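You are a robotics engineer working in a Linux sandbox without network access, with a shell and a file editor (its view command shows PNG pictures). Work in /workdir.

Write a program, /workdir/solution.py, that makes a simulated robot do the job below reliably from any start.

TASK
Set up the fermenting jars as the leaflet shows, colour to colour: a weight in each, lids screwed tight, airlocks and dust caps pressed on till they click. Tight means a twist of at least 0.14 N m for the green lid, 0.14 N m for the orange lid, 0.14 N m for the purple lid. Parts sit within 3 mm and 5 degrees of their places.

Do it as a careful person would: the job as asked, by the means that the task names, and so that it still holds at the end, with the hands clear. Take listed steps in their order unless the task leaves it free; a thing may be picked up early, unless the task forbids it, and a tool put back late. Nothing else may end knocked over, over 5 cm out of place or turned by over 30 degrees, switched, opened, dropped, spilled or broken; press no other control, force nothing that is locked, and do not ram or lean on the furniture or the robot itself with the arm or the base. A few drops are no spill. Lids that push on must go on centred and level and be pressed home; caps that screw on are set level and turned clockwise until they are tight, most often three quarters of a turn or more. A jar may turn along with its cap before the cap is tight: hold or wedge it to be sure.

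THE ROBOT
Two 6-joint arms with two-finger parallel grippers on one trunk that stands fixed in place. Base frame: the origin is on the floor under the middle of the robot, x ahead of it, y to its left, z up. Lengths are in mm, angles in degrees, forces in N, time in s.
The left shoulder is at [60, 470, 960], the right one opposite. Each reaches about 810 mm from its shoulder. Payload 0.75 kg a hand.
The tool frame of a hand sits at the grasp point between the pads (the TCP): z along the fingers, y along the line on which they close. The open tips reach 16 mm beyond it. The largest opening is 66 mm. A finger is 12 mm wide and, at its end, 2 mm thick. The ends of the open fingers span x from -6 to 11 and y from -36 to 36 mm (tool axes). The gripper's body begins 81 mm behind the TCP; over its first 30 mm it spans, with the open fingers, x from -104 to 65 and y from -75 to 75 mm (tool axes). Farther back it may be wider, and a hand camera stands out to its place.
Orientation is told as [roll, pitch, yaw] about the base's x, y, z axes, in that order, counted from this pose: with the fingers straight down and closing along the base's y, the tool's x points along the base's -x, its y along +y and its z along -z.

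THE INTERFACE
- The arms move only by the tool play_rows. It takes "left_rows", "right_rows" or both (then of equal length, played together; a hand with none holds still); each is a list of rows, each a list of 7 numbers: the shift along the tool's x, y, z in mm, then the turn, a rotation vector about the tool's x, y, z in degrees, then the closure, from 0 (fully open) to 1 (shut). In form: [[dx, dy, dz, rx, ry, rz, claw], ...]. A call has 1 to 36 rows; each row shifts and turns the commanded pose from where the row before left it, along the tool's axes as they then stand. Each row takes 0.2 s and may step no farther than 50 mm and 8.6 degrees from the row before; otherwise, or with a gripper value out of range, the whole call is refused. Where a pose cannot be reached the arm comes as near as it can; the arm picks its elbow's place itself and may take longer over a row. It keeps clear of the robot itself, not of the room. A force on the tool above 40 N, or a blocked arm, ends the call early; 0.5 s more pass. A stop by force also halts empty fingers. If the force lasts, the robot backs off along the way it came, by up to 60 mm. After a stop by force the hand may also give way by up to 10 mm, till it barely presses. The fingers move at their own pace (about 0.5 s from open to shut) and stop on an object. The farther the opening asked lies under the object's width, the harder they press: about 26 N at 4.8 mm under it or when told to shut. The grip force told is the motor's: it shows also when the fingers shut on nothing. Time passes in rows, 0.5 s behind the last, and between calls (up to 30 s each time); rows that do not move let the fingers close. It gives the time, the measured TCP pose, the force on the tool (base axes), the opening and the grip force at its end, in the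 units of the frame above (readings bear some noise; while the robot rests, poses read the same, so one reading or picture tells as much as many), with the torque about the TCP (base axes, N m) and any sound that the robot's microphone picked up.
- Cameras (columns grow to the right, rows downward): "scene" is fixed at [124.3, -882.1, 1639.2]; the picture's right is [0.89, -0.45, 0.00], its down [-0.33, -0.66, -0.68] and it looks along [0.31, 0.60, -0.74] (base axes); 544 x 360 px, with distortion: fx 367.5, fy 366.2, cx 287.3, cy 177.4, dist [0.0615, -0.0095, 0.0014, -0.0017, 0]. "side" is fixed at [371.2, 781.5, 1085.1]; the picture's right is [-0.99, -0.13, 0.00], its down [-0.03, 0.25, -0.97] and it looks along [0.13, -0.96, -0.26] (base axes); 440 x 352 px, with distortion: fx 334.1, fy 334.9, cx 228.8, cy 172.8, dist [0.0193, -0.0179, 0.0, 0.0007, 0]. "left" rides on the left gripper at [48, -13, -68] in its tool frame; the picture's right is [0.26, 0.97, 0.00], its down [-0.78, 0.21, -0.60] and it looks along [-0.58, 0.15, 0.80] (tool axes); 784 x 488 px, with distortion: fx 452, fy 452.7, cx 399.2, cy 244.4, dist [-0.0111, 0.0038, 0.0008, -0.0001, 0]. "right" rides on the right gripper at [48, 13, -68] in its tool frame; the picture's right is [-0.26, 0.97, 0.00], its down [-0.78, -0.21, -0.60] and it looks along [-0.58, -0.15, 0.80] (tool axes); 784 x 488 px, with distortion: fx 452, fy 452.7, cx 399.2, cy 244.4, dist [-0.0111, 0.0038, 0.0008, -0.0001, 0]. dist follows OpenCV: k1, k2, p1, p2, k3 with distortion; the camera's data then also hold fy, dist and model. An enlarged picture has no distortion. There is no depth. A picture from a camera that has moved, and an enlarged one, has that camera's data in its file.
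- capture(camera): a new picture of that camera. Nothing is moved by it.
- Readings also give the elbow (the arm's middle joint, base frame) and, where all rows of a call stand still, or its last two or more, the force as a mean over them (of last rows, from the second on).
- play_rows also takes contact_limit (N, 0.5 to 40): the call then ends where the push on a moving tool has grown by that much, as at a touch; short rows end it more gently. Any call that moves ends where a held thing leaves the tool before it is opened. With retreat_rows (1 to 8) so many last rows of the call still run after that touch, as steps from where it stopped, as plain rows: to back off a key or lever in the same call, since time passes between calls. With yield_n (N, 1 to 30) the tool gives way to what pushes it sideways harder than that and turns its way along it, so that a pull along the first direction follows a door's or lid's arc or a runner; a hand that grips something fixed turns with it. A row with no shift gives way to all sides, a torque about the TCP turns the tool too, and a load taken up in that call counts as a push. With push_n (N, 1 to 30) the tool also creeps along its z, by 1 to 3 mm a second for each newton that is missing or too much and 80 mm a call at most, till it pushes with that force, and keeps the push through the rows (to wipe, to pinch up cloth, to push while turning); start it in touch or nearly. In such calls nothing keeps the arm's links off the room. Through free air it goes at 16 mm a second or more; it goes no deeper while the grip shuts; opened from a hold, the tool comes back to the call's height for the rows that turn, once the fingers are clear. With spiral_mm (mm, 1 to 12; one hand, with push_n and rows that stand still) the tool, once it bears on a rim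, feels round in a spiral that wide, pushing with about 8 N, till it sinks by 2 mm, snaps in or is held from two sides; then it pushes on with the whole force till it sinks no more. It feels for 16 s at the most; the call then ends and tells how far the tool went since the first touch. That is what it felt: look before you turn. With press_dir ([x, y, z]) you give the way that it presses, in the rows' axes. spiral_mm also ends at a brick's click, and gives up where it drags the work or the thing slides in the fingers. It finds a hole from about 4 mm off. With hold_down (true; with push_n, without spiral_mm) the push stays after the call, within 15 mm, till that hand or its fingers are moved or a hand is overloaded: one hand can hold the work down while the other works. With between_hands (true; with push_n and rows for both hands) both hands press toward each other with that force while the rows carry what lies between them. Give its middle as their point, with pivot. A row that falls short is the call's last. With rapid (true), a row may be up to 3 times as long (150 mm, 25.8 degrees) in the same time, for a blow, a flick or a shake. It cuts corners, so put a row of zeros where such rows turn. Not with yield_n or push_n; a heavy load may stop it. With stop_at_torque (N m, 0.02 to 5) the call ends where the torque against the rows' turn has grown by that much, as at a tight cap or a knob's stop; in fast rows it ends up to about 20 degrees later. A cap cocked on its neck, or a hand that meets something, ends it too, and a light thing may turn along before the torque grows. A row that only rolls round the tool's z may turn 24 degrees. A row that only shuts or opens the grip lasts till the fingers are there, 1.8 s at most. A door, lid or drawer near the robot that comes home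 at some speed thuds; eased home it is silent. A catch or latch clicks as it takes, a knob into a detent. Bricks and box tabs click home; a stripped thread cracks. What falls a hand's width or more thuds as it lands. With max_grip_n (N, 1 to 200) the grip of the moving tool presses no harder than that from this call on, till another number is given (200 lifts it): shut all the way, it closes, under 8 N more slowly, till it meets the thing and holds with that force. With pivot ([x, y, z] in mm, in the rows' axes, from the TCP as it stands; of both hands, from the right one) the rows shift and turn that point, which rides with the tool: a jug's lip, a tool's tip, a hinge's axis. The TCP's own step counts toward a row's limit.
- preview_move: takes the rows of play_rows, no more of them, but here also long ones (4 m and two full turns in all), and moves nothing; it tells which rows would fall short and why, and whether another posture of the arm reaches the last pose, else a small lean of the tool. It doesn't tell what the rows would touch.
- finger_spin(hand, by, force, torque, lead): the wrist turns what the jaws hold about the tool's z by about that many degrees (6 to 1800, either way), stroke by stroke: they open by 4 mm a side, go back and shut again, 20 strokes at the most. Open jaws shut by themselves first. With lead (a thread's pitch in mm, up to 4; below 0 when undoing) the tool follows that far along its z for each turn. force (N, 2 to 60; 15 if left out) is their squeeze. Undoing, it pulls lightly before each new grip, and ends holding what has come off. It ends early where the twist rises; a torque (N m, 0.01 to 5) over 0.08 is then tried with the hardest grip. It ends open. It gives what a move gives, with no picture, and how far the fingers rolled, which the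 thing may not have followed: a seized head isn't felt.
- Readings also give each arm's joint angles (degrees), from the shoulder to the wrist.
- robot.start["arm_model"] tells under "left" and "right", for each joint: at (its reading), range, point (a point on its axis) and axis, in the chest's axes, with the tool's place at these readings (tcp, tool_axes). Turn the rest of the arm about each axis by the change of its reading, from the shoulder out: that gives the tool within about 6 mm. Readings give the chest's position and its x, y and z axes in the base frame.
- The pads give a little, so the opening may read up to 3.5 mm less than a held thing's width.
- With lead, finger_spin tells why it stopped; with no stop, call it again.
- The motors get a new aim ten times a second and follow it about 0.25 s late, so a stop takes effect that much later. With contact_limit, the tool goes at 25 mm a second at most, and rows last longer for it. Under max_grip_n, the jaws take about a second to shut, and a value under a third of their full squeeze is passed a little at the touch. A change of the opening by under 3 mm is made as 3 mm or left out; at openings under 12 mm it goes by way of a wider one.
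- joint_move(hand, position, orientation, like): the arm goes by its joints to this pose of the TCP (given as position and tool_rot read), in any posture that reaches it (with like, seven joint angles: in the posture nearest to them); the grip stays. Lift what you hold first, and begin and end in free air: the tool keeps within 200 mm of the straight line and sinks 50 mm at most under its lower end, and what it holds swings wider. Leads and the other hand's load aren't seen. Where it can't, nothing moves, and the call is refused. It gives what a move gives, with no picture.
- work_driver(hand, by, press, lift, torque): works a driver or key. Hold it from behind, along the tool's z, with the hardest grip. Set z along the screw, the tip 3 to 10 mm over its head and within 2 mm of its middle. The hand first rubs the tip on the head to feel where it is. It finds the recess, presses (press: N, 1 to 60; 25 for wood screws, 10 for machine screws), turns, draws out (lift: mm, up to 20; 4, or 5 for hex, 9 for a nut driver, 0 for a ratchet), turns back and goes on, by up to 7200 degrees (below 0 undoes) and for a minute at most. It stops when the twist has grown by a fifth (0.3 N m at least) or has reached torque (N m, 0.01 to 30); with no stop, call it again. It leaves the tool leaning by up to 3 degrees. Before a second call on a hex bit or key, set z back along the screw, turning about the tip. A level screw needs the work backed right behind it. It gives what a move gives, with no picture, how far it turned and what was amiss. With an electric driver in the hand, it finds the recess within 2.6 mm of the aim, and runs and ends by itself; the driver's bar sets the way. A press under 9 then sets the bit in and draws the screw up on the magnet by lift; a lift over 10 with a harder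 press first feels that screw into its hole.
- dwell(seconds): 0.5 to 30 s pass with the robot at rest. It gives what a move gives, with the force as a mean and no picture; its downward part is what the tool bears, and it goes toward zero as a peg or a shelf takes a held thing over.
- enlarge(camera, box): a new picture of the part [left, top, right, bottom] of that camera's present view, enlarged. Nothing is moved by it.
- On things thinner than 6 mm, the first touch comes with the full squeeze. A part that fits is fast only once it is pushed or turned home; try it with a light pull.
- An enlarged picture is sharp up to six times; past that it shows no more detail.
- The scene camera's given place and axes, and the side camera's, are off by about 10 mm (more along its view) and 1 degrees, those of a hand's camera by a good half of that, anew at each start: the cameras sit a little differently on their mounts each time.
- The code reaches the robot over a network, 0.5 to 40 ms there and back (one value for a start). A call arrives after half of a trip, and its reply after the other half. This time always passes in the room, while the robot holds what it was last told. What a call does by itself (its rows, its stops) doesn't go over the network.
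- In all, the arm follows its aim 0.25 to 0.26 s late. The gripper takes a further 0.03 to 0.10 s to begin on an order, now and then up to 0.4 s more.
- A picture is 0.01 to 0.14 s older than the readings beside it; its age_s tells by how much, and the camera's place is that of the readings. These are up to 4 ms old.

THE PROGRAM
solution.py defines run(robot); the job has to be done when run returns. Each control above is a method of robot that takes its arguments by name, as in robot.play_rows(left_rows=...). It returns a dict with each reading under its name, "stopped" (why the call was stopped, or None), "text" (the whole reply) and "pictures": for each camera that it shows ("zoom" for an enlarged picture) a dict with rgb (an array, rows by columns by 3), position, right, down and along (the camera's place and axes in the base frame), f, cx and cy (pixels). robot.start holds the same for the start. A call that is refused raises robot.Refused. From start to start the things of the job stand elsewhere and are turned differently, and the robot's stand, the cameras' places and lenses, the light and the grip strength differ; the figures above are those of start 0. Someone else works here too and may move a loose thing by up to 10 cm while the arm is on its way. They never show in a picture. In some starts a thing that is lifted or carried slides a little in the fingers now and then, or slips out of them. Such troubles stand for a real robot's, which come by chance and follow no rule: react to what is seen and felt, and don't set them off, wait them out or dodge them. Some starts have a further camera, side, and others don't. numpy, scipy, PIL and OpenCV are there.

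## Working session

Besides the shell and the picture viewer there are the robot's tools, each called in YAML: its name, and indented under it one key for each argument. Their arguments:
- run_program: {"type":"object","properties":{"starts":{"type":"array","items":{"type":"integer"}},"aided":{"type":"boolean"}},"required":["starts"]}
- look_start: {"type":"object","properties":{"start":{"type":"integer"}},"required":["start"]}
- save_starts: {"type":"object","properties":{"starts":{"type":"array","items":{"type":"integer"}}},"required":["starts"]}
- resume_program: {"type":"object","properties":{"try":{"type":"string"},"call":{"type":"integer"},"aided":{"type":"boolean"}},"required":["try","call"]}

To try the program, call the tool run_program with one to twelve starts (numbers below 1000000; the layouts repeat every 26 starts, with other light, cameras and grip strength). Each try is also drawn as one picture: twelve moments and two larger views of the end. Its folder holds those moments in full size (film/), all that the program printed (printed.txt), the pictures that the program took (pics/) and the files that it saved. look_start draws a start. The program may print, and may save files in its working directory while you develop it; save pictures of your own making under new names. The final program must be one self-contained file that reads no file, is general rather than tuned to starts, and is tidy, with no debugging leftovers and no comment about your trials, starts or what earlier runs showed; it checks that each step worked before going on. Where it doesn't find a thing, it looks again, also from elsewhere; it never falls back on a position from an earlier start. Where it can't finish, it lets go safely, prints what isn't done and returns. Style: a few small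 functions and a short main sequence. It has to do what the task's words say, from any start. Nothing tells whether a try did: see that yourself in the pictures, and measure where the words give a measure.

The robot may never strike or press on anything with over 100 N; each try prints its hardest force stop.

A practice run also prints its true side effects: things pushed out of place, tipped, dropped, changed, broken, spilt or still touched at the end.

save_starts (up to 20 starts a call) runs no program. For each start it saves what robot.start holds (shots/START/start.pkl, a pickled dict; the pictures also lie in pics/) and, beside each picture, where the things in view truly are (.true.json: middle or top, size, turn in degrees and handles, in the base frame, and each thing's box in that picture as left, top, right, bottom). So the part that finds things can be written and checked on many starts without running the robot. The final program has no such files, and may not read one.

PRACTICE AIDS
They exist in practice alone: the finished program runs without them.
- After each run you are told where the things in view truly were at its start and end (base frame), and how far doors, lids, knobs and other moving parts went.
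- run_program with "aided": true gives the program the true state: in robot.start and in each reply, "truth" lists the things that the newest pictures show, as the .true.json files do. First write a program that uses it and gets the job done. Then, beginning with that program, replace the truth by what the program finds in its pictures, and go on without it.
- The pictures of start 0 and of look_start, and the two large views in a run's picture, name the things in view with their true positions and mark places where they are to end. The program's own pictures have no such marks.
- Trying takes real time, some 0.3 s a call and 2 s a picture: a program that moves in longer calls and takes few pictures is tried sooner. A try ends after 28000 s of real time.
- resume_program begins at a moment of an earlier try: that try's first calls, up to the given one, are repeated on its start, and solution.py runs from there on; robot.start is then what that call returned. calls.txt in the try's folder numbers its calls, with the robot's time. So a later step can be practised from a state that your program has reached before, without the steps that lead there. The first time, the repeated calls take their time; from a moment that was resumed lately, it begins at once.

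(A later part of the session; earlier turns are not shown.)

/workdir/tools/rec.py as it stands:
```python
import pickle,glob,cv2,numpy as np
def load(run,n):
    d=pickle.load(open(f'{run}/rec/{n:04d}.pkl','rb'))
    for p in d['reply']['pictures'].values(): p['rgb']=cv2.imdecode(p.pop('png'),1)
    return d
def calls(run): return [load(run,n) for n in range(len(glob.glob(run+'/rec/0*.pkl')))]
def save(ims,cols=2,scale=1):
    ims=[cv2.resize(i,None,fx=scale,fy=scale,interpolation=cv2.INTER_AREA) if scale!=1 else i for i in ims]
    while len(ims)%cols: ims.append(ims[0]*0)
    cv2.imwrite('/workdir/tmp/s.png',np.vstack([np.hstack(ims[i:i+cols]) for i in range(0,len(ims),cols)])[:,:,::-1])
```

```bash
cd /workdir && cat src/b_arm.py src/c_things.py
```

```text
# ---------------------------------------------------------------- arms

LINKS = [(0, 0, 0), (0, 0, 0), (59.55, 0, 300), (0, 0, 200), (0, 0, 100), (0, 0, 104.7)]
JOINT_RANGE = np.array([(-170, -100, 12, -145, 9, -170), (170, 70, 172, 145, 121, 170)])   # as far as it is used
STIFFNESS = np.radians([43, 238, 227, 78, 80, 10.4])     # N m per degree
FRICTION = np.array([28, 20, 19, 8, 5, 33]) / 100        # degrees by which a moving joint trails
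GEAR_LOSS = 0.45                                         # and what it trails more for each degree that it is bent
JOINT_STEP = np.array([3.5, 4, 5, 7, 6, 8])              # degrees per row
WRIST = 199.7                                            # from the wrist's middle to the TCP
WIDEST = 66.0
FINGER = np.array([[(x, y, z) for x in xs for y in ys] for z, xs, ys in   # cross-sections, y from the pad outward
                   [(16, (-2.4, 7.4), (0, 2.1)), (-14, (-13, 13.6), (3, 15)), (-28, (-18, 19), (4, 19)),
                    (-42, (-24, 29), (5, 27)), (-55, (-27, 29), (5, 28))]])


class Arm:
    """One arm, commanded in joint angles so that sag, friction and pushes can be allowed for."""

    def __init__(self, robot, side):
        self.robot, self.side = robot, side
        self.sign = sign = -1 if side == "left" else 1
        self.shoulder = frame([60, -470 * sign, 960])
        self.axes = np.array([(0, 0, sign), (0, 1, 0), (0, 1, 0)] + [(0, 0, sign), (0, 1, 0), (0, 0, sign)], float)
        camera_axes = [[-0.256 * sign, 0.9667, 0], [-0.7757, -0.2055 * sign, -0.5967],
                       [-0.5768, -0.1527 * sign, 0.8024]]
        self.mount = frame([47.55, 12.46 * sign, -68.07], Rotation.from_matrix(camera_axes).as_matrix().T)
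        self.optics = robot.start["pictures"][side]
        self.errors = np.zeros(18)   # of the joints' zeros, the shoulder's pose and the camera's mount
        self.opening, self.load, self.heard = WIDEST, 0.0, ""
        self.held = None             # the thing in the fingers
        self.took = None             # the tool pose at which that was taken
        self.read(robot.start)
        self.command = self.q

    def chain(self, q):
        poses = [np.eye(4)]
        for link, axis, angle in zip(LINKS, self.axes, q):
            poses.append(poses[-1] @ frame(link, rot(axis * angle)))
        return poses[1:] + [poses[-1] @ frame([0, 0, 95])]

    def jacobian(self, q):
        chain = self.chain(q)
        axes = np.array([pose[:3, :3] @ axis for pose, axis in zip(chain, self.axes)])
        levers = np.array([chain[-1][:3, 3] - pose[:3, 3] for pose in chain[:-1]]) / 1000
        return np.hstack([np.cross(axes, levers), axes]).T

    def tool(self, q, errors=None):
        """Where the tool truly is at these joint readings."""
        errors = self.errors if errors is None else errors
        return nudged(self.shoulder, errors[6:12]) @ self.chain(q + errors[:6])[-1]

    def lens(self, errors=None):
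        """The hand camera's pose in the tool frame."""
        return nudged(np.eye(4), (self.errors if errors is None else errors)[12:]) @ self.mount

    @property
    def pose(self):
        return self.tool(self.q)

    def bearing(self, point):
        return azimuth_of(point[:2] - self.shoulder[:2, 3])

    def joints(self, pose, near=None, reach=603):
        """The joint readings at this tool pose, or None where the arm can't take it."""
        pose = inv(nudged(self.shoulder, self.errors[6:12])) @ pose
        wrist = pose[:3, 3] - WRIST * pose[:3, 2]
        upper, fore, crank = 305.85, 300.0, 11.227
        if not 170 < norm(wrist) < reach:
            return None
        bend = np.arccos((wrist @ wrist - upper ** 2 - fore ** 2) / (2 * upper * fore))
        swing = azimuth_of(wrist)
        pitch = np.degrees(np.arctan2(norm(wrist[:2]), wrist[2])
                           - np.arctan2(fore * np.sin(bend), upper + fore * np.cos(bend)))
        hand = (rot(UP * swing) @ rot([0, pitch + np.degrees(bend), 0])).T @ pose[:3, :3]
        wrist_angles = np.degrees([self.sign * np.arctan2(hand[1, 2], hand[0, 2]),
                                   np.arccos(np.clip(hand[2, 2], -1, 1)),
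                                   self.sign * np.arctan2(hand[2, 1], -hand[2, 0])])
        q = np.r_[self.sign * swing, pitch - crank, np.degrees(bend) + crank, wrist_angles] - self.errors[:6]
        if near is not None:
            q[5] = near[5] + (q[5] - near[5] + 180) % 360 - 180
        return q if (q > JOINT_RANGE[0]).all() and (q < JOINT_RANGE[1]).all() else None

    def read(self, reply):
        """Takes the readings over; the tool's pose refines the more coarsely told joint angles."""
        side = self.side
        q = np.delete(reply[side + "_joint angles"], 2)
        axes = Rotation.from_euler("xyz", reply[side + "_tool_rot"], degrees=True).as_matrix() @ FINGERS_DOWN
        rest = difference(frame(reply[side + "_position"], axes), self.shoulder @ self.chain(q)[-1])
        slopes = self.jacobian(q) * np.repeat([np.radians(1000), 1], 3)[:, None]
        self.q = q + np.linalg.solve(slopes.T @ slopes + np.eye(6), slopes.T @ rest)
        self.gap, self.twist = reply[side + "_finger_gap"], reply[side + "_moment"][2]
        self.heard += str(reply.get("heard") or "")

    def sag(self, q):
        """Degrees by which the arm's own weight bends each joint."""
        chain = self.chain(q)
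        at = [pose[:3, 3] for pose in chain]
        weights = [(2, 0.2 * at[1] + 0.8 * at[2], 6.4), (3, (at[2] + at[3]) / 2, 1.5), (4, (at[3] + at[4]) / 2, 1.9),
                   (6, apply(chain[-1], np.array([-10, 0, -105])), 5.3)]
        levers = [sum((centre - at[joint]) * weight for link, centre, weight in weights if link > joint)
                  for joint in range(6)]
        axes = [pose[:3, :3] @ axis for pose, axis in zip(chain, self.axes)]
        return (np.cross(levers, UP) * axes).sum(1) / 1000 / STIFFNESS

    def aim(self, q, heading, force):
        """The command that brings the joints to q, moving the way of heading's signs, with the tool exerting force."""
        bend = self.sag(q) + self.jacobian(q)[:3].T @ (np.array(force, float) + UP * self.load) / STIFFNESS
        return q + bend + np.sign(heading) * (FRICTION + GEAR_LOSS * np.abs(bend))

    def call(self, control, **arguments):
        """Runs one of the robot's controls; raises Trouble where that is refused or ends early."""
        try:
            reply = control(**arguments)
        except self.robot.Refused as refusal:
            raise Trouble(f"a move of the {self.side} arm was refused: {refusal}") from None
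        self.read(reply)
        if reply["stopped"] or "approached as far" in reply["text"]:
            self.command = self.q + self.sag(self.q)
            raise Trouble(f"the {self.side} arm was stopped: {reply['stopped'] or 'out of reach'}")

    def jump(self, q):
        """A move by the joints through free air, after which the command is known exactly."""
        command = self.aim(q, np.round(q - self.q), (0, 0, 0))
        pose = self.shoulder @ self.chain(command)[-1]
        angles = Rotation.from_matrix(pose[:3, :3] @ FINGERS_DOWN).as_euler("xyz", degrees=True)
        self.call(self.robot.joint_move, hand=self.side, position=pose[:3, 3].tolist(), orientation=angles.tolist(),
                  like=np.insert(command, 2, 0).tolist())
        self.command = command

    def play(self, commands):
        """Plays the joint commands as rows."""
        poses = [self.chain(q)[-1] for q in [self.command, *commands]]
        rows = [[*difference(inv(a) @ b, np.eye(4)).tolist(), 1 - self.opening / WIDEST]
                for a, b in zip(poses, poses[1:])]
        for first in range(0, len(rows), 36):
            self.call(self.robot.play_rows, **{self.side + "_rows": rows[first:first + 36]})
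            self.command = commands[:first + 36][-1]

    def follow(self, path, force=(0, 0, 0), rest=2):
        """Moves through the joint angles of the path, about one a row."""
        commands, reached, heading = [self.command], self.q, np.zeros(6)
        for q in path:
            moves = np.abs(q - reached) > 0.08
            heading, reached = np.where(moves, q - reached, heading), np.where(moves, q, reached)
            last, command = commands[-1], self.aim(q, heading, force)
            step = difference(self.chain(command)[-1], self.chain(last)[-1])
            parts = int(max(norm(step[:3]) / 45, norm(step[3:]) / 8.2, np.abs(command - last).max() / 8)) + 1
            commands += list(np.linspace(last, command, parts + 1)[1:])
        self.play(commands[1:] + [commands[-1]] * rest)

    def line(self, start, goal, step=25):
        """The eased straight path from the joint angles start to the pose goal, or None."""
        begin = self.tool(start)
        way = difference(goal, begin)
        count = int(max(norm(way[:3]) / step, norm(way[3:]) / min(6, step / 3))) + 1
        path = [start]
        for part in eased(count):
            path.append(self.joints(nudged(begin, way * part), path[-1], reach=605.5))
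            if path[-1] is None or np.abs(path[-1] - path[-2]).max() > 25:
                return None
        return path[1:]

    def ascent(self, start, height):
        """The path from the joint angles start up to a height, drawn in where the reach ends; or None."""
        begin, path = self.tool(start), [start]
        rise = max(0, height - begin[2, 3])
        for part in eased(int(np.ceil(rise / 25))):
            pose = shifted(begin, UP * rise * part)
            wrist = (backed(pose, WRIST) - nudged(self.shoulder, self.errors[6:12]))[:3, 3]
            inward = min(0, np.sqrt(599 ** 2 - wrist[2] ** 2) / norm(wrist[:2]) - 1) * wrist * (1, 1, 0)
            path.append(self.joints(shifted(pose, inward), path[-1]))
            if path[-1] is None:
                return None
        return path

    def move(self, goal, step=25, force=(0, 0, 0)):
        path = self.line(self.q, goal, step)
        if path is None:
            raise Trouble(f"the {self.side} arm can't take a straight way")
        self.follow(path, force)

    def rise(self, by):
        self.follow(self.ascent(self.q, self.pose[2, 3] + by) or [self.q])

    def settle(self, goal, axes=np.eye(3)[:2], within=1.2):
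        """Corrects a miss of the goal along these axes."""
        for _ in range(3):
            if norm(axes @ (self.pose - goal)[:3, 3]) > within:
                self.move(goal)

    def grip(self, opening):
        self.opening = opening
        self.play([self.command] * 3)

    def wring(self, torque, degrees=10):
        """Rolls the shut hand slowly clockwise; tells whether the twist, net of friction, reached the torque."""
        reply = self.robot.play_rows(**{self.side + "_rows": [[0, 0, 0, 0, 0, 1, 1]] * degrees}, stop_at_torque=torque)
        self.read(reply)
        self.command = self.command + (0, 0, 0, 0, 0, degrees * self.sign)
        if reply["stopped"]:
            self.jump(self.q)
        return "torque" in (reply["stopped"] or "")


def eased(count):
    """Fractions of a way that start and end gently."""
    if count < 3:
        return np.arange(1, count + 1) / count
    return (1 - np.cos(np.linspace(0, np.pi, int(count * 1.4) + 1)[1:])) / 2


def swing(start, goal):
    """The eased path that is straight in the joints."""
    return [start + (goal - start) * part for part in eased(int(np.max(np.abs(goal - start) / JOINT_STEP)) + 1)]


# ---------------------------------------------------------------- the things and their outlines
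#
# An outline is an array with a row for each point on a visible edge: the point, the edge's
# tangent, the direction out of the surface, the mix of red, green and blue that drops in that
# direction, and the edge's role.

COLOURS = ("green", "orange", "purple")   # in the order of the holder's wells
HUES = {"green": (62, 160), "orange": (4, 44), "purple": (245, 345)}
TINT = {"green": (-0.5, 1, -0.5), "orange": (0.6, 0, -0.6), "purple": (0.5, -1, 0.5), "white": (0.6, 0.2, -0.1)}
RINGS = {**TINT, "orange": (1.5, -1.95, 0.45)}   # against the holder's wood
LIGHT, BLUE, WOOD = np.full(3, 1 / 3), np.array([0, 0, 1]), (1, 0, -1)
FAINT, PLAIN, PAINTED = 0, 1, 2   # may not show; must show; must show, with the thing's colour inside
WELL_PITCH, HOLDER_HALF = 95.0, np.array([150, 47.5])


def edges(points, *columns):
    vectors = [np.broadcast_to(column, points.shape) for column in columns[:3]]
    return np.column_stack([points, *vectors, np.full(len(points), columns[3])])


def arc(eye, radius, z, part, signal, role=PLAIN, count=20, centre=(0, 0)):
    """The near or far part of a level circle as seen from the eye, or all of it."""
    toward = eye[:2] - centre
    half = np.arccos(min(radius / norm(toward), 1))
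    low, high = {"near": (0.12 - half, half - 0.12), "far": (half + 0.12, 2 * np.pi - half - 0.12),
                 "all": (0, 2 * np.pi)}[part]
    count = max(0, int(count * (high - low) / np.pi))
    angles = np.arctan2(toward[1], toward[0]) + low + (high - low) * (np.arange(count) + 0.5) / max(count, 1)
    out = np.column_stack([np.cos(angles), np.sin(angles), 0 * angles])
    return edges(out * radius + [*centre, z], out[:, [1, 0, 2]] * [-1, 1, 0], out, signal, role)


def straight(a, b, out, signal, role=PLAIN, count=12):
    return edges(np.linspace(a, b, 2 * count + 1)[1::2], np.subtract(b, a), out, signal, role)


def flanks(eye, radius, low, high, signal, role=PLAIN, count=3):
    """The two side lines of an upright cylinder."""
    count *= bool(norm(eye[:2]) > 1.3 * radius)
    angles = np.arctan2(eye[1], eye[0]) + np.arccos(min(radius / norm(eye[:2]), 1)) * np.array([-1, 1])
    outs = np.column_stack([np.cos(angles), np.sin(angles), 0 * angles])
    return np.vstack([straight(out * radius + UP * low, out * radius + UP * high, out, signal, role, count)
                      for out in outs])


def drum(eye, thing, radius, low, high, signal, role, count=20, chamfer=0.0):
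    """A solid cylinder. Off the table it is seen at flat angles, at which its top may glare."""
    steep = eye[2] - high > norm(eye[:2])
    top = (radius, high - chamfer) if steep else (radius - chamfer, high)
    return np.vstack([arc(eye, *top, "far", signal, FAINT if thing.on and not steep else role, count),
                      arc(eye, radius, low, "near", signal, role, count),
                      flanks(eye, radius, low, high - chamfer, signal, role, count // 7)])


def hidden(points, eye, centre, radius, low, high):
    """Which points an upright cylinder hides from the eye."""
    ray = eye - points
    rise = np.where(np.abs(ray[:, 2]) < 1e-6, 1e-6, ray[:, 2])
    enter, leave = np.sort([(low - points[:, 2]) / rise, (high - points[:, 2]) / rise], axis=0).clip(0, 1)
    nearest = np.clip(((centre - points[:, :2]) * ray[:, :2]).sum(1) / norm(ray[:, :2]) ** 2, enter, leave)
    return (leave > enter) & (norm(points[:, :2] + nearest[:, None] * ray[:, :2] - centre) < radius)


def holder_outline(eye, thing):
    parts = [arc(eye, 37.3, 30, "all", RINGS[colour], FAINT if colour == "orange" else PLAIN, 14,
                 (WELL_PITCH * (n - 1), 0))
             for n, colour in enumerate(COLOURS)]
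    for axis, side in product((0, 1), (-1, 1)):
        out, along = np.eye(3)[axis] * side, np.eye(3)[1 - axis] * (HOLDER_HALF[1 - axis] - 3)
        middle = out * HOLDER_HALF[axis] + UP * (30 if eye @ out < HOLDER_HALF[axis] else 0)
        parts.append(straight(middle - along, middle + along, out, WOOD, PLAIN if middle[2] else FAINT, 8 + 12 * axis))
    outline = np.vstack(parts)
    for jar in thing.bears:
        outline = outline[~hidden(outline[:, :3], eye, jar.local[:2, 3], 32, 6, 120)]
    return outline


def jar_outline(eye, thing):
    colour = thing.colour
    if thing.seated and eye[2] - 110 > 0.7 * norm(eye[:2]):   # from above, go by the glass rim
        return np.vstack([arc(eye, 26, 110, "all", BLUE, PLAIN), arc(eye, 23, 110, "near", (1, 0, -1), PLAIN)])
    food = {"green": (0.3, 0.7, -1), "orange": TINT["orange"], "purple": (1, -1, 0)}[colour]
    band = np.array({"green": (-1, 0.8, 0), "orange": TINT["orange"], "purple": (-0.3, -0.5, 1)}[colour])
    ends = [arc(eye, 26.6, 4.6, "near" if eye[2] > 4.6 else "far", food, PLAIN, 14),
            arc(eye, 26.6, 82, "far" if eye[2] > 82 else "near", food,
                PLAIN if norm(eye) < 300 or thing.fallen else FAINT, 14)]
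    parts = [flanks(eye, 26.6, 5, 42, food, PLAIN, 5), *ends, flanks(eye, 30.2, 55.8, 70, band, PAINTED, 4)]
    if thing.fallen:
        parts.append(flanks(eye, 26, 97, 108, BLUE, FAINT))
    else:
        parts.append(arc(eye, 26.6, 82, "near", (0, 0.3, 0.5), FAINT, 14))
    if colour != "orange":
        parts += [arc(eye, 30.2, 55.8, "near", band * np.sign(eye[2] - 55.8), PLAIN if thing.fallen else PAINTED),
                  arc(eye, 30.2, 70, "near", -band * np.sign(eye[2] - 70))]
    return np.vstack([part[part[:, 2] > 30 * thing.seated] for part in parts])


def weight_outline(eye, thing):
    signal = BLUE if thing.on else TINT["white"]
    disc = arc(eye, 21.2, 6, "far", signal, PLAIN if thing.on else PAINTED)
    if not thing.seated:
        disc = np.vstack([disc, arc(eye, 21.2, 0.5, "near", signal, PLAIN if thing.on else FAINT),
                          arc(eye, 21.2, 6, "near", BLUE, FAINT)])
    knob = arc(eye, 5.5, 26, "near", LIGHT, PLAIN if isinstance(thing.on, Arm) else FAINT, 12)
    return np.vstack([disc[~hidden(disc[:, :3], eye, 0, 9, 7, 28)], knob])


def lid_outline(eye, thing):
    tint = np.array(TINT[thing.colour])
    rim = np.vstack([drum(eye, thing, 30, 0, 16.2, tint, PAINTED), arc(eye, 30, 16.2, "near", 0.7 * LIGHT, FAINT)])
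    return np.vstack([rim[~hidden(rim[:, :3], eye, 0, 13, 16, 29.5)],
                      drum(eye, thing, 11.3, 16.2, 28, -tint, PLAIN, 14)])


def airlock_outline(eye, thing):
    tint = np.array((1, -1, 0) if thing.colour == "orange" else TINT[thing.colour])
    parts = [arc(eye, 15.7, 25.3, "near", -tint, PLAIN, 16), arc(eye, 15.7, 25.3, "far", tint, FAINT, 10),
             arc(eye, 15.5, 72, "all", LIGHT, FAINT, 10), arc(eye, 13, 72, "all", -LIGHT, FAINT, 10)]
    if not thing.seated:
        return np.vstack([*parts, arc(eye, 15.7, 15.6, "near", tint, PAINTED, 16), flanks(eye, 15.7, 15.6, 25.3, tint)])
    lid = lid_outline(eye + UP * AIRLOCK.seat_z, thing)   # against which the collar doesn't show
    lid[:, 2] -= AIRLOCK.seat_z
    return np.vstack([*parts, lid[~hidden(lid[:, :3], eye, 0, 17, 15, 72)]])


def cap_outline(eye, thing):
    return np.vstack([drum(eye, thing, 19.5, 0, 18, TINT[thing.colour], PAINTED, chamfer=1.5),
                      arc(eye, 18, 18, "near", LIGHT, FAINT)])


def fingers_outline(gap):
    lines = [((7.7, 2.7, 14.4), (12.3, 12.4, -8), (1, 0, 0)), ((5.6, 0, 15.92), (-0.6, 0, 15.92), (0, -1, 0)),
             ((-3.1, 0.2, 13.9), (-15.9, 3.76, -22), (-1, -1, 0))]
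    return np.vstack([straight(*(np.array(line) + [(0, gap / 2, 0), (0, gap / 2, 0), (0, 0, 0)]) * (1, side, 1), -LIGHT)
                      for line in lines for side in (-1, 1)])


@dataclass(eq=False)
class Kind:
    name: str
    outline: callable
    radius: float
    height: float
    paint_z: float            # height of the middle of its coloured surface
    grip_z: float             # height of the pads above its foot
    width: float = 0.0        # the opening that reads when it is held
    opening: float = WIDEST   # the opening to take it with
    weight: float = 0.0
    rest_z: float = TABLE     # where its foot is before it is taken
    side: str = "right"       # the arm that usually fits it
    tilts: tuple = (0,)       # tilts of the hand that suit it, the best first
    base: "Kind" = None       # what it goes on
    seat_z: float = 0.0       # height of its foot above the foot of that, when home
    travel: float = 0.0       # how far it goes down from the first touch till it is home

    @property
    def home_z(self):
        return self.base.home_z + self.seat_z if self.base else TABLE


HOLDER = Kind("holder", holder_outline, 47.5, 30, 30, grip_z=23, weight=6.5, tilts=(35, 40, 45, 30, 50, 20, 60))
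JAR = Kind("jar", jar_outline, 30, 110, 63, grip_z=78, width=59, weight=3.3, side="left",
           tilts=(35, 40, 30, 45, 50), base=HOLDER, seat_z=6, travel=24)
WEIGHT = Kind("weight", weight_outline, 21, 26, 7, grip_z=19, width=13, opening=23, weight=0.4,
              tilts=(0, 10), base=JAR, seat_z=82, travel=28)
LID = Kind("lid", lid_outline, 30, 28, 14, grip_z=10, width=57.5, tilts=(0, 10, 20, 30), base=JAR, seat_z=97, travel=13)
AIRLOCK = Kind("airlock", airlock_outline, 16, 72, 21, grip_z=42, width=29, opening=48, rest_z=TABLE + 6,
               tilts=(20, 25, 30, 35, 40, 45, 50, 54, 57, 60, 63, 65, 67, 70), base=LID, seat_z=14, travel=14)
CAP = Kind("dust cap", cap_outline, 19.5, 18, 15, grip_z=12, width=37, opening=58, side="left",
           tilts=(20, 25, 30, 35, 40, 45, 50), base=AIRLOCK, seat_z=59, travel=13)


@dataclass(eq=False)
class Thing:
    kind: Kind
    colour: str
    on: object = None         # the thing or the arm that bears it, if not the table
    local: np.ndarray = None  # the pose of its foot on that, or in the base frame
    target: "Thing" = None    # what it belongs on
    origin: "Thing" = None    # itself as it stood when it was last taken
    bears: list = field(default_factory=list)
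    done: bool = False

    def __str__(self):
        if self.kind is WEIGHT:
            return f"weight for the {self.target}"
        return self.kind.name if self.kind is HOLDER else f"{self.colour} {self.kind.name}"

    @property
    def pose(self):
        return self.local if self.on is None else self.on.pose @ self.local

    @property
    def at(self):
        return self.pose[:3, 3]

    @property
    def seated(self):
        return isinstance(self.on, Thing)

    @property
    def fallen(self):
        return self.local is not None and self.pose[2, 2] < 0.5

    @property
    def perched(self):
        """Whether it is the holder, lying on something that it has dropped onto."""
        return self.kind is HOLDER and self.local is not None and self.at[2] > TABLE + 3.5

    @property
    def seat(self):
        """Where its foot belongs."""
        return self.seat_at(self.target.pose) if self.kind is JAR else self.target.at + UP * self.kind.seat_z

    def seat_at(self, place):
        """Where its foot would belong with the holder at this place."""
        if self.kind is JAR:
            return apply(place, np.array([WELL_PITCH * (COLOURS.index(self.colour) - 1), 0, JAR.seat_z]))
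        return self.target.seat_at(place) + UP * self.kind.seat_z

    def put(self, pose, on):
        if self.seated:
            self.on.bears.remove(self)
        self.on, self.local = on, pose if on is None else inv(on.pose) @ pose
        if self.seated:
            on.bears.append(self)


@dataclass
class Block:
    """An obstacle: a rectangle with rounded sides that reaches from the table up to top."""
    pose: np.ndarray
    half: tuple
    radius: float
    top: float

    def distance(self, points):
        flat = np.abs((points[..., :2] - self.pose[:2, 3]) @ self.pose[:2, :2]) - self.half
        side, above = norm(flat.clip(0)) + flat.max(-1).clip(max=0) - self.radius, points[..., 2] - self.top
        return np.where((side > 0) & (above > 0), np.hypot(side, above), np.maximum(side, above))


ON_ITS_SIDE = frame([-JAR.height / 2, 0, 0], rot([0, 90, 0]))


def lying(middle, heading):
    """The pose of a jar that lies on the table with its mouth toward the heading."""
    return upright([*middle[:2], TABLE + JAR.radius], heading) @ ON_ITS_SIDE


def perches(holder):
    """The poses, about its place, in which the holder may lie on small things."""
    leans = [(0, 0, 26), (0, 0, 18), (0, 4, 11), (0, -4, 11)] + [(roll, 0, 0.8 * abs(roll))
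                                                                 for roll in (-27, -19, -11, 11, 19, 27)]
    return [upright([holder.at[0] + ahead, holder.at[1], TABLE + z], yaw_of(holder.pose) + turn)
            @ frame(turn=rot([roll, pitch, 0]))
            for (roll, pitch, z), ahead, turn in product(leans, (-30, 30), range(-15, 16, 3))]


def footprint(thing):
    top = thing.at[2] + thing.kind.height
    if thing.fallen:
        return Block(thing.pose @ inv(ON_ITS_SIDE), (JAR.height / 2, JAR.radius), 0, TABLE + 2 * JAR.radius)
    if thing.kind is HOLDER:
        return Block(thing.pose, HOLDER_HALF, 0, top)
    return Block(frame(thing.at), (0, 0), thing.kind.radius, top)
```

```bash
cd /workdir && cat mk.sh; ls runs | tail -40
```

```text
#!/bin/bash
# ./mk.sh final | dev [folder call [steps]]
cd /workdir; cat src/[a-g]_*.py > solution.py
if [ "$1" != final ]; then
  if [ -n "$2" ]; then echo "RESUME, STEPS = ('$2', $3), ${4:-99}" >> solution.py; else echo "RESUME = None" >> solution.py; fi
  cat src/rec.py >> solution.py
fi
python3 -m py_compile solution.py && wc -l solution.py
031_start161
031_start162
031_start163
031_start164
031_start165
031_start166
031_start167
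031_start168
031_start169
031_start170
031_start171
032_start172
032_start173
032_start174
032_start175
032_start176
032_start177
032_start178
032_start179
032_start180
032_start181
032_start182
032_start183
033_start183
034_start184
034_start185
034_start186
034_start187
034_start188
034_start189
034_start190
034_start191
034_start192
034_start193
034_start194
034_start195
035_start195
036_start195
037_start195
038_start195
```

```bash
cd /workdir && ls runs/034_start188 runs/038_start195; wc runs/034_start188/calls.txt; head -5 runs/034_start188/calls.txt | cut -c1-250; cat tmp/probe_tail.py; cat tools/probe.sh; cat src/rec.py
```

```text
runs/034_start188:
calls.txt
film
film.png
pics
printed.txt
solution.py

runs/038_start195:
calls.txt
film
film.png
printed.txt
solution.py
  686  2744 15001 runs/034_start188/calls.txt
1 1.5 s joint_move
2 3.3 s joint_move
3 7.9 s play_rows
4 8.7 s joint_move
5 8.7 s capture

np.set_printoptions(precision=1, suppress=True, linewidth=200)
def show(tag, r):
    T = {t['name']: t for t in r.get('truth') or []}
    print(tag, 't', r['time'], 'p', r['right_position'], r['right_tool_rot'], 'F', r['right_contact_force'], 'M', r['right_moment'], 'gap', r['right_finger_gap'], r['right_grasp_force'], r['stopped'] if 'stopped' in r else '', r.get('heard'),
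          [(n[:9], T[n]['centre'], T[n]['tilt']) for n in ('cabbage jar', 'green lid') if n in T])
def run(robot):
    show('start', robot.start); print(robot.start.get('text', '')[-400:])
    for c in ('right', 'scene', 'side'):
        with suppress(Exception):
            show(c, {**robot.start, **robot.capture(camera=c)})
    r = robot.dwell(seconds=0.5); show('dwell', r)
    for n in range(10):
        r = robot.play_rows(right_rows=[[0, 0, -4, 0, 0, 0, 0]]); show(f'up{n}', r)
cd /workdir; (cat src/a_geometry.py tmp/probe_head.py; echo "TRIALS = [(f.__name__, f) for f in ($1,)]") > solution.py; python3 -m py_compile solution.py

# ---- development recorder (not part of the final program)
import pickle as _pk, os as _os, time as _time, traceback as _tb
np.set_printoptions(precision=1, suppress=True, linewidth=220)
T0 = _time.time()
def say(*a):
    with open('log.txt', 'a') as f: f.write(' '.join(map(str, a)) + '\n')
class Recorder:
    def __init__(s, robot, n=0):
        s.robot, s.start, s.Refused, s.n, s.truth, s.time = robot, robot.start, robot.Refused, n, {}, 0
        _os.makedirs('rec', exist_ok=True); s.keep('start', {}, robot.start)
    def keep(s, name, k, r):
        s.last = r; s.time = r.get('time', s.time); pics = {c: {a: b for a, b in p.items() if a != 'rgb'} for c, p in (r.get('pictures') or {}).items()}
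        if name in ('capture', 'start'):
            for c, p in (r.get('pictures') or {}).items(): pics[c]['png'] = cv2.imencode('.png', p['rgb'], [16, 1])[1]
        else: pics = {}
        _pk.dump(dict(name=name, args=k, reply={**r, 'pictures': pics}, state=state(B[0]) if B and name == 'capture' else None), open(f'rec/{s.n:04d}.pkl', 'wb')); s.n += 1
    def __getattr__(s, name):
        def call(**k):
            r = getattr(s.robot, name)(**k); s.keep(name, k, r); return r
        return call
MOVES = []; B = []; G = [np.eye(4)]
def state(b):
    al = [b.holder] + b.parts + b.arms; ix = lambda o: None if o is None else next(i for i, a in enumerate(al) if a is o)
    return dict(things=[(t.local, ix(t.on), t.done) for t in al[:16]], busy=ix(b.busy), place=b.holder_place, fix=[(f.pose, f.half, f.radius, f.top) for f in b.fixtures], G=G[0],
                arms=[dict({k: v for k, v in vars(a).items() if k not in ('robot', 'held', 'optics')}, held=ix(a.held)) for a in b.arms])
def restore(b, d):
    al = [b.holder] + b.parts + b.arms; ob = lambda i: None if i is None else al[i]
    for t, (l, on, done) in zip(al, d['things']): t.local, t.on, t.done = l, ob(on), done
    for t in al[:16]:
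        if t.seated: t.on.bears.append(t)
    for a, v in zip(b.arms, d['arms']): vars(a).update(v); a.held = ob(v['held'])
    b.busy, b.holder_place, b.fixtures, G[0] = ob(d['busy']), d['place'], [Block(*f) for f in d['fix']], d['G']
def true_of(thing, r):
    food = {'green': 'cabbage', 'orange': 'carrot', 'purple': 'beetroot'}
    name = {HOLDER: 'jar holder', WEIGHT: 'pickle weight', JAR: f'{food.get(thing.colour)} jar'}.get(thing.kind, str(thing))
    c = [t for t in r.get('truth') or [] if t['name'] == name]
    if not c: return None
    t = min(c, key=lambda t: norm(np.array(t['centre']) - thing.at)); return np.array(t['centre'], float), t
def vs_truth(thing, r):
    t = true_of(thing, r)
    if t is None: return ''
    return f"ERR{apply(G[0] @ thing.pose, UP * thing.kind.height / 2) - t[0]} tilt{t[1]['tilt']}" + (f" yaw{yaw_of(G[0] @ thing.pose) - t[1]['yaw']:.1f}" if thing.kind is HOLDER else '')
def _logged(method):
    inner = getattr(Arm, method)
    def outer(s, *a, **k):
        q0, n0 = s.q, s.robot.n
        try: return inner(s, *a, **k)
        finally:
          if s.robot.n > n0:
            r = s.robot.last; e = ''
            if method == 'follow':
                F = (a[1:2] or [k.get('force', (0, 0, 0))])[0]
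                e = f'e{difference(s.pose, s.tool(a[0][-1]))} n{len(a[0])}' + (f' f{np.array(F)}' if np.any(F) else '')
                MOVES.append(dict(n=s.robot.n - 1, side=s.side, q0=q0, path=np.array(a[0]), q=s.q, cmd=s.command, load=s.load, force=F, held=s.held is not None))
            extra = [l for l in r['text'].split('\n') if not l.startswith(('left_', 'right_', 'time', 'chest', 'left joints', 'right joints'))]
            say(f"  #{s.robot.n - 1} {s.robot.time:.0f}s {s.side[0]} {method} p{s.pose[:3, 3]}", e, f"F{np.round(r[s.side + '_contact_force']).astype(int)[2]} Mz{s.twist} g{s.gap}", r['stopped'] or '', extra or '')
    setattr(Arm, method, outer)
for _m in ('follow', 'grip'): _logged(_m)
_wring = Arm.wring
def _w2(s, *a):
    n = s.robot.n; ok = _wring(s, *a); say(f"  #{n} WRING {ok} p{s.pose[:3, 3]} roll{s.q[5]:.0f} Mz{s.twist} grip{s.robot.last[s.side + '_grasp_force']}"); return ok
Arm.wring = _w2
LASTFIT = [None]; _fit = View.best_fit
def _f(s, *a, **k): LASTFIT[:] = [_fit(s, *a, **k)]; return LASTFIT[0]
View.best_fit = _f
_measure = Bench.measure
def _m2(b, view, thing, *a, **k):
    at = thing.at; ok = _measure(b, view, thing, *a, **k); rb = view.arm.robot
    say(f" #{rb.n - 1} SEE {thing} q{LASTFIT[0].quality:.2f} at{thing.at} d{thing.at - at}", vs_truth(thing, rb.last), '' if ok else 'NOT SEEN'); return ok
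Bench.measure = _m2
_mh = measure_held
def measure_held(arm):
    t = arm.held; p = t.pose; _mh(arm); rb = arm.robot
    say(f" #{rb.n - 1} HELD {t} q{'/'.join(f'{m.quality:.2f}' for m in LASTFIT[::-1])} d{difference(t.pose, p)}", vs_truth(t, rb.last), '| target', vs_truth(t.target, rb.last) if t.target else '')
_find = find
def find(thing, views, others):
    ok = _find(thing, views, others); say(f" FIND {thing} in {len(views)}:", thing.at if ok else 'no'); return ok
_cal = calibrate
TRUE = {}; _vi = View.__init__
def _vi2(s, arm, rgb=None):
    _vi(s, arm, rgb); s.reply = arm.robot.last
View.__init__ = _vi2
def calibrate(arms, things, views):
    t0 = _time.time(); _cal(arms, things, views); say(f'calibrated in {_time.time() - t0:.0f}s', [a.errors for a in arms])
    r = dict(truth=[t for v in views for t in v.reply.get('truth') or []]); K = [t for t in things if t.local is not None and true_of(t, r)]
    if K:
        P = np.array([t.at[:2] @ (1, 1j) for t in K]); Q = np.array([true_of(t, r)[0][:2] @ (1, 1j) for t in K]); ok = abs(P - Q) < 20; P, Q = P[ok], Q[ok]
        z = np.vdot(P - P.mean(), Q - Q.mean()); z /= abs(z); t = Q.mean() - z * P.mean(); G[0] = upright([t.real, t.imag, 0], np.angle(z, deg=True))
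        say('gauge', G[0][:2, 3], round(yaw_of(G[0]), 2), [f"{t.colour[0]}{t.kind.name[0]}:{norm((apply(G[0], t.at) - true_of(t, r)[0])[:2]):.1f}" for t in K])
_attempt = attempt; _print = print
def print(*a): say('!!', *a); _print(*a)
def attempt(bench, step, *a):
    rb = bench.arms[0].robot
    say(f"== {step.__name__} {a[0].name if a else ''} call {rb.n - 1} t{rb.time:.0f} real{_time.time() - T0:.0f}")
    _pk.dump(state(bench), open(f'rec/state{rb.n - 1:04d}.pkl', 'wb')); _pk.dump(MOVES, open('moves.pkl', 'wb'))
    return _attempt(bench, step, *a)
_init = Bench.__init__
def _init2(b, robot): _init(b, robot); B[:] = [b]
Bench.__init__ = _init2
_run = run
def run(robot):
    try:
        if RESUME is None: return _run(Recorder(robot))
        folder, n = RESUME; start = _pk.load(open(f'/workdir/runs/{folder}/rec/0000.pkl', 'rb'))['reply'] if _os.path.exists(f'/workdir/runs/{folder}/rec/0000.pkl') else None
        for p in start['pictures'].values(): p['rgb'] = cv2.imdecode(p.pop('png'), 1)
        rb = Recorder(robot, n); rb.start = start; bench = Bench(rb); restore(bench, _pk.load(open(f'/workdir/runs/{folder}/rec/state{n:04d}.pkl', 'rb')))
        if bench.holder_place is None:
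            attempt(bench, bring_holder)
        for part in [p for p in bench.parts if not p.done][:STEPS]: attempt(bench, fit_one, part.kind)
        if all(p.done for p in bench.parts): attempt(bench, slide_back)
        bench.withdraw()
    except Exception:
        say(_tb.format_exc()); raise
    finally:
        say(f'end real{_time.time() - T0:.0f} cpu{_time.process_time():.0f}'); _pk.dump(MOVES, open('moves.pkl', 'wb'))
```

```bash
cd /workdir && sed -n '/^def find/,/^def calibrate/p' src/d_vision.py | head -70
```

```text
def find(thing, views, others):
    """Puts the thing where the views agree best that it stands with all it bears; tells whether it is found."""
    best, tried, ways = 0.0, [], [thing]
    others = [other for other in others if other is not thing and not (thing.bears and other.seated)]
    if thing.kind is JAR and thing.local is not None:   # it may have fallen over
        ways = [replace(thing, local=pose) for pose in (upright(thing.at), lying(thing.at, 0))]
    elif thing.kind is HOLDER and thing.local is not None and not thing.bears:
        ways = [replace(thing, local=upright([*thing.at[:2], z], yaw_of(thing.pose))) for z in (TABLE, TABLE + 10)]
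    for view in views:
        poses = [match.pose for way in ways for match in view.detect(way, STANDING, others)]
        if thing.bears:   # one well looks much like the next
            poses = [pose @ frame([n * WELL_PITCH, 0, 0]) for pose in poses for n in (0, -1, 1)]
        for pose in poses:
            if all(norm(pose[:3, 3] - spot) > 10 for spot in tried):
                tried.append(pose[:3, 3])
                group = stack(thing, on=None, local=pose)
                good, count = sightings_of(group, views, others + group[1:])
                support = sum(fit[2].quality for fit in good) - 0.4 * count - 0.7 * bool(thing.bears)
                if support > best:
                    best = support
                    thing.put(pose, None)
        if best > 1:
            break
    return best > 0


def calibrate(arms, things, views):
```

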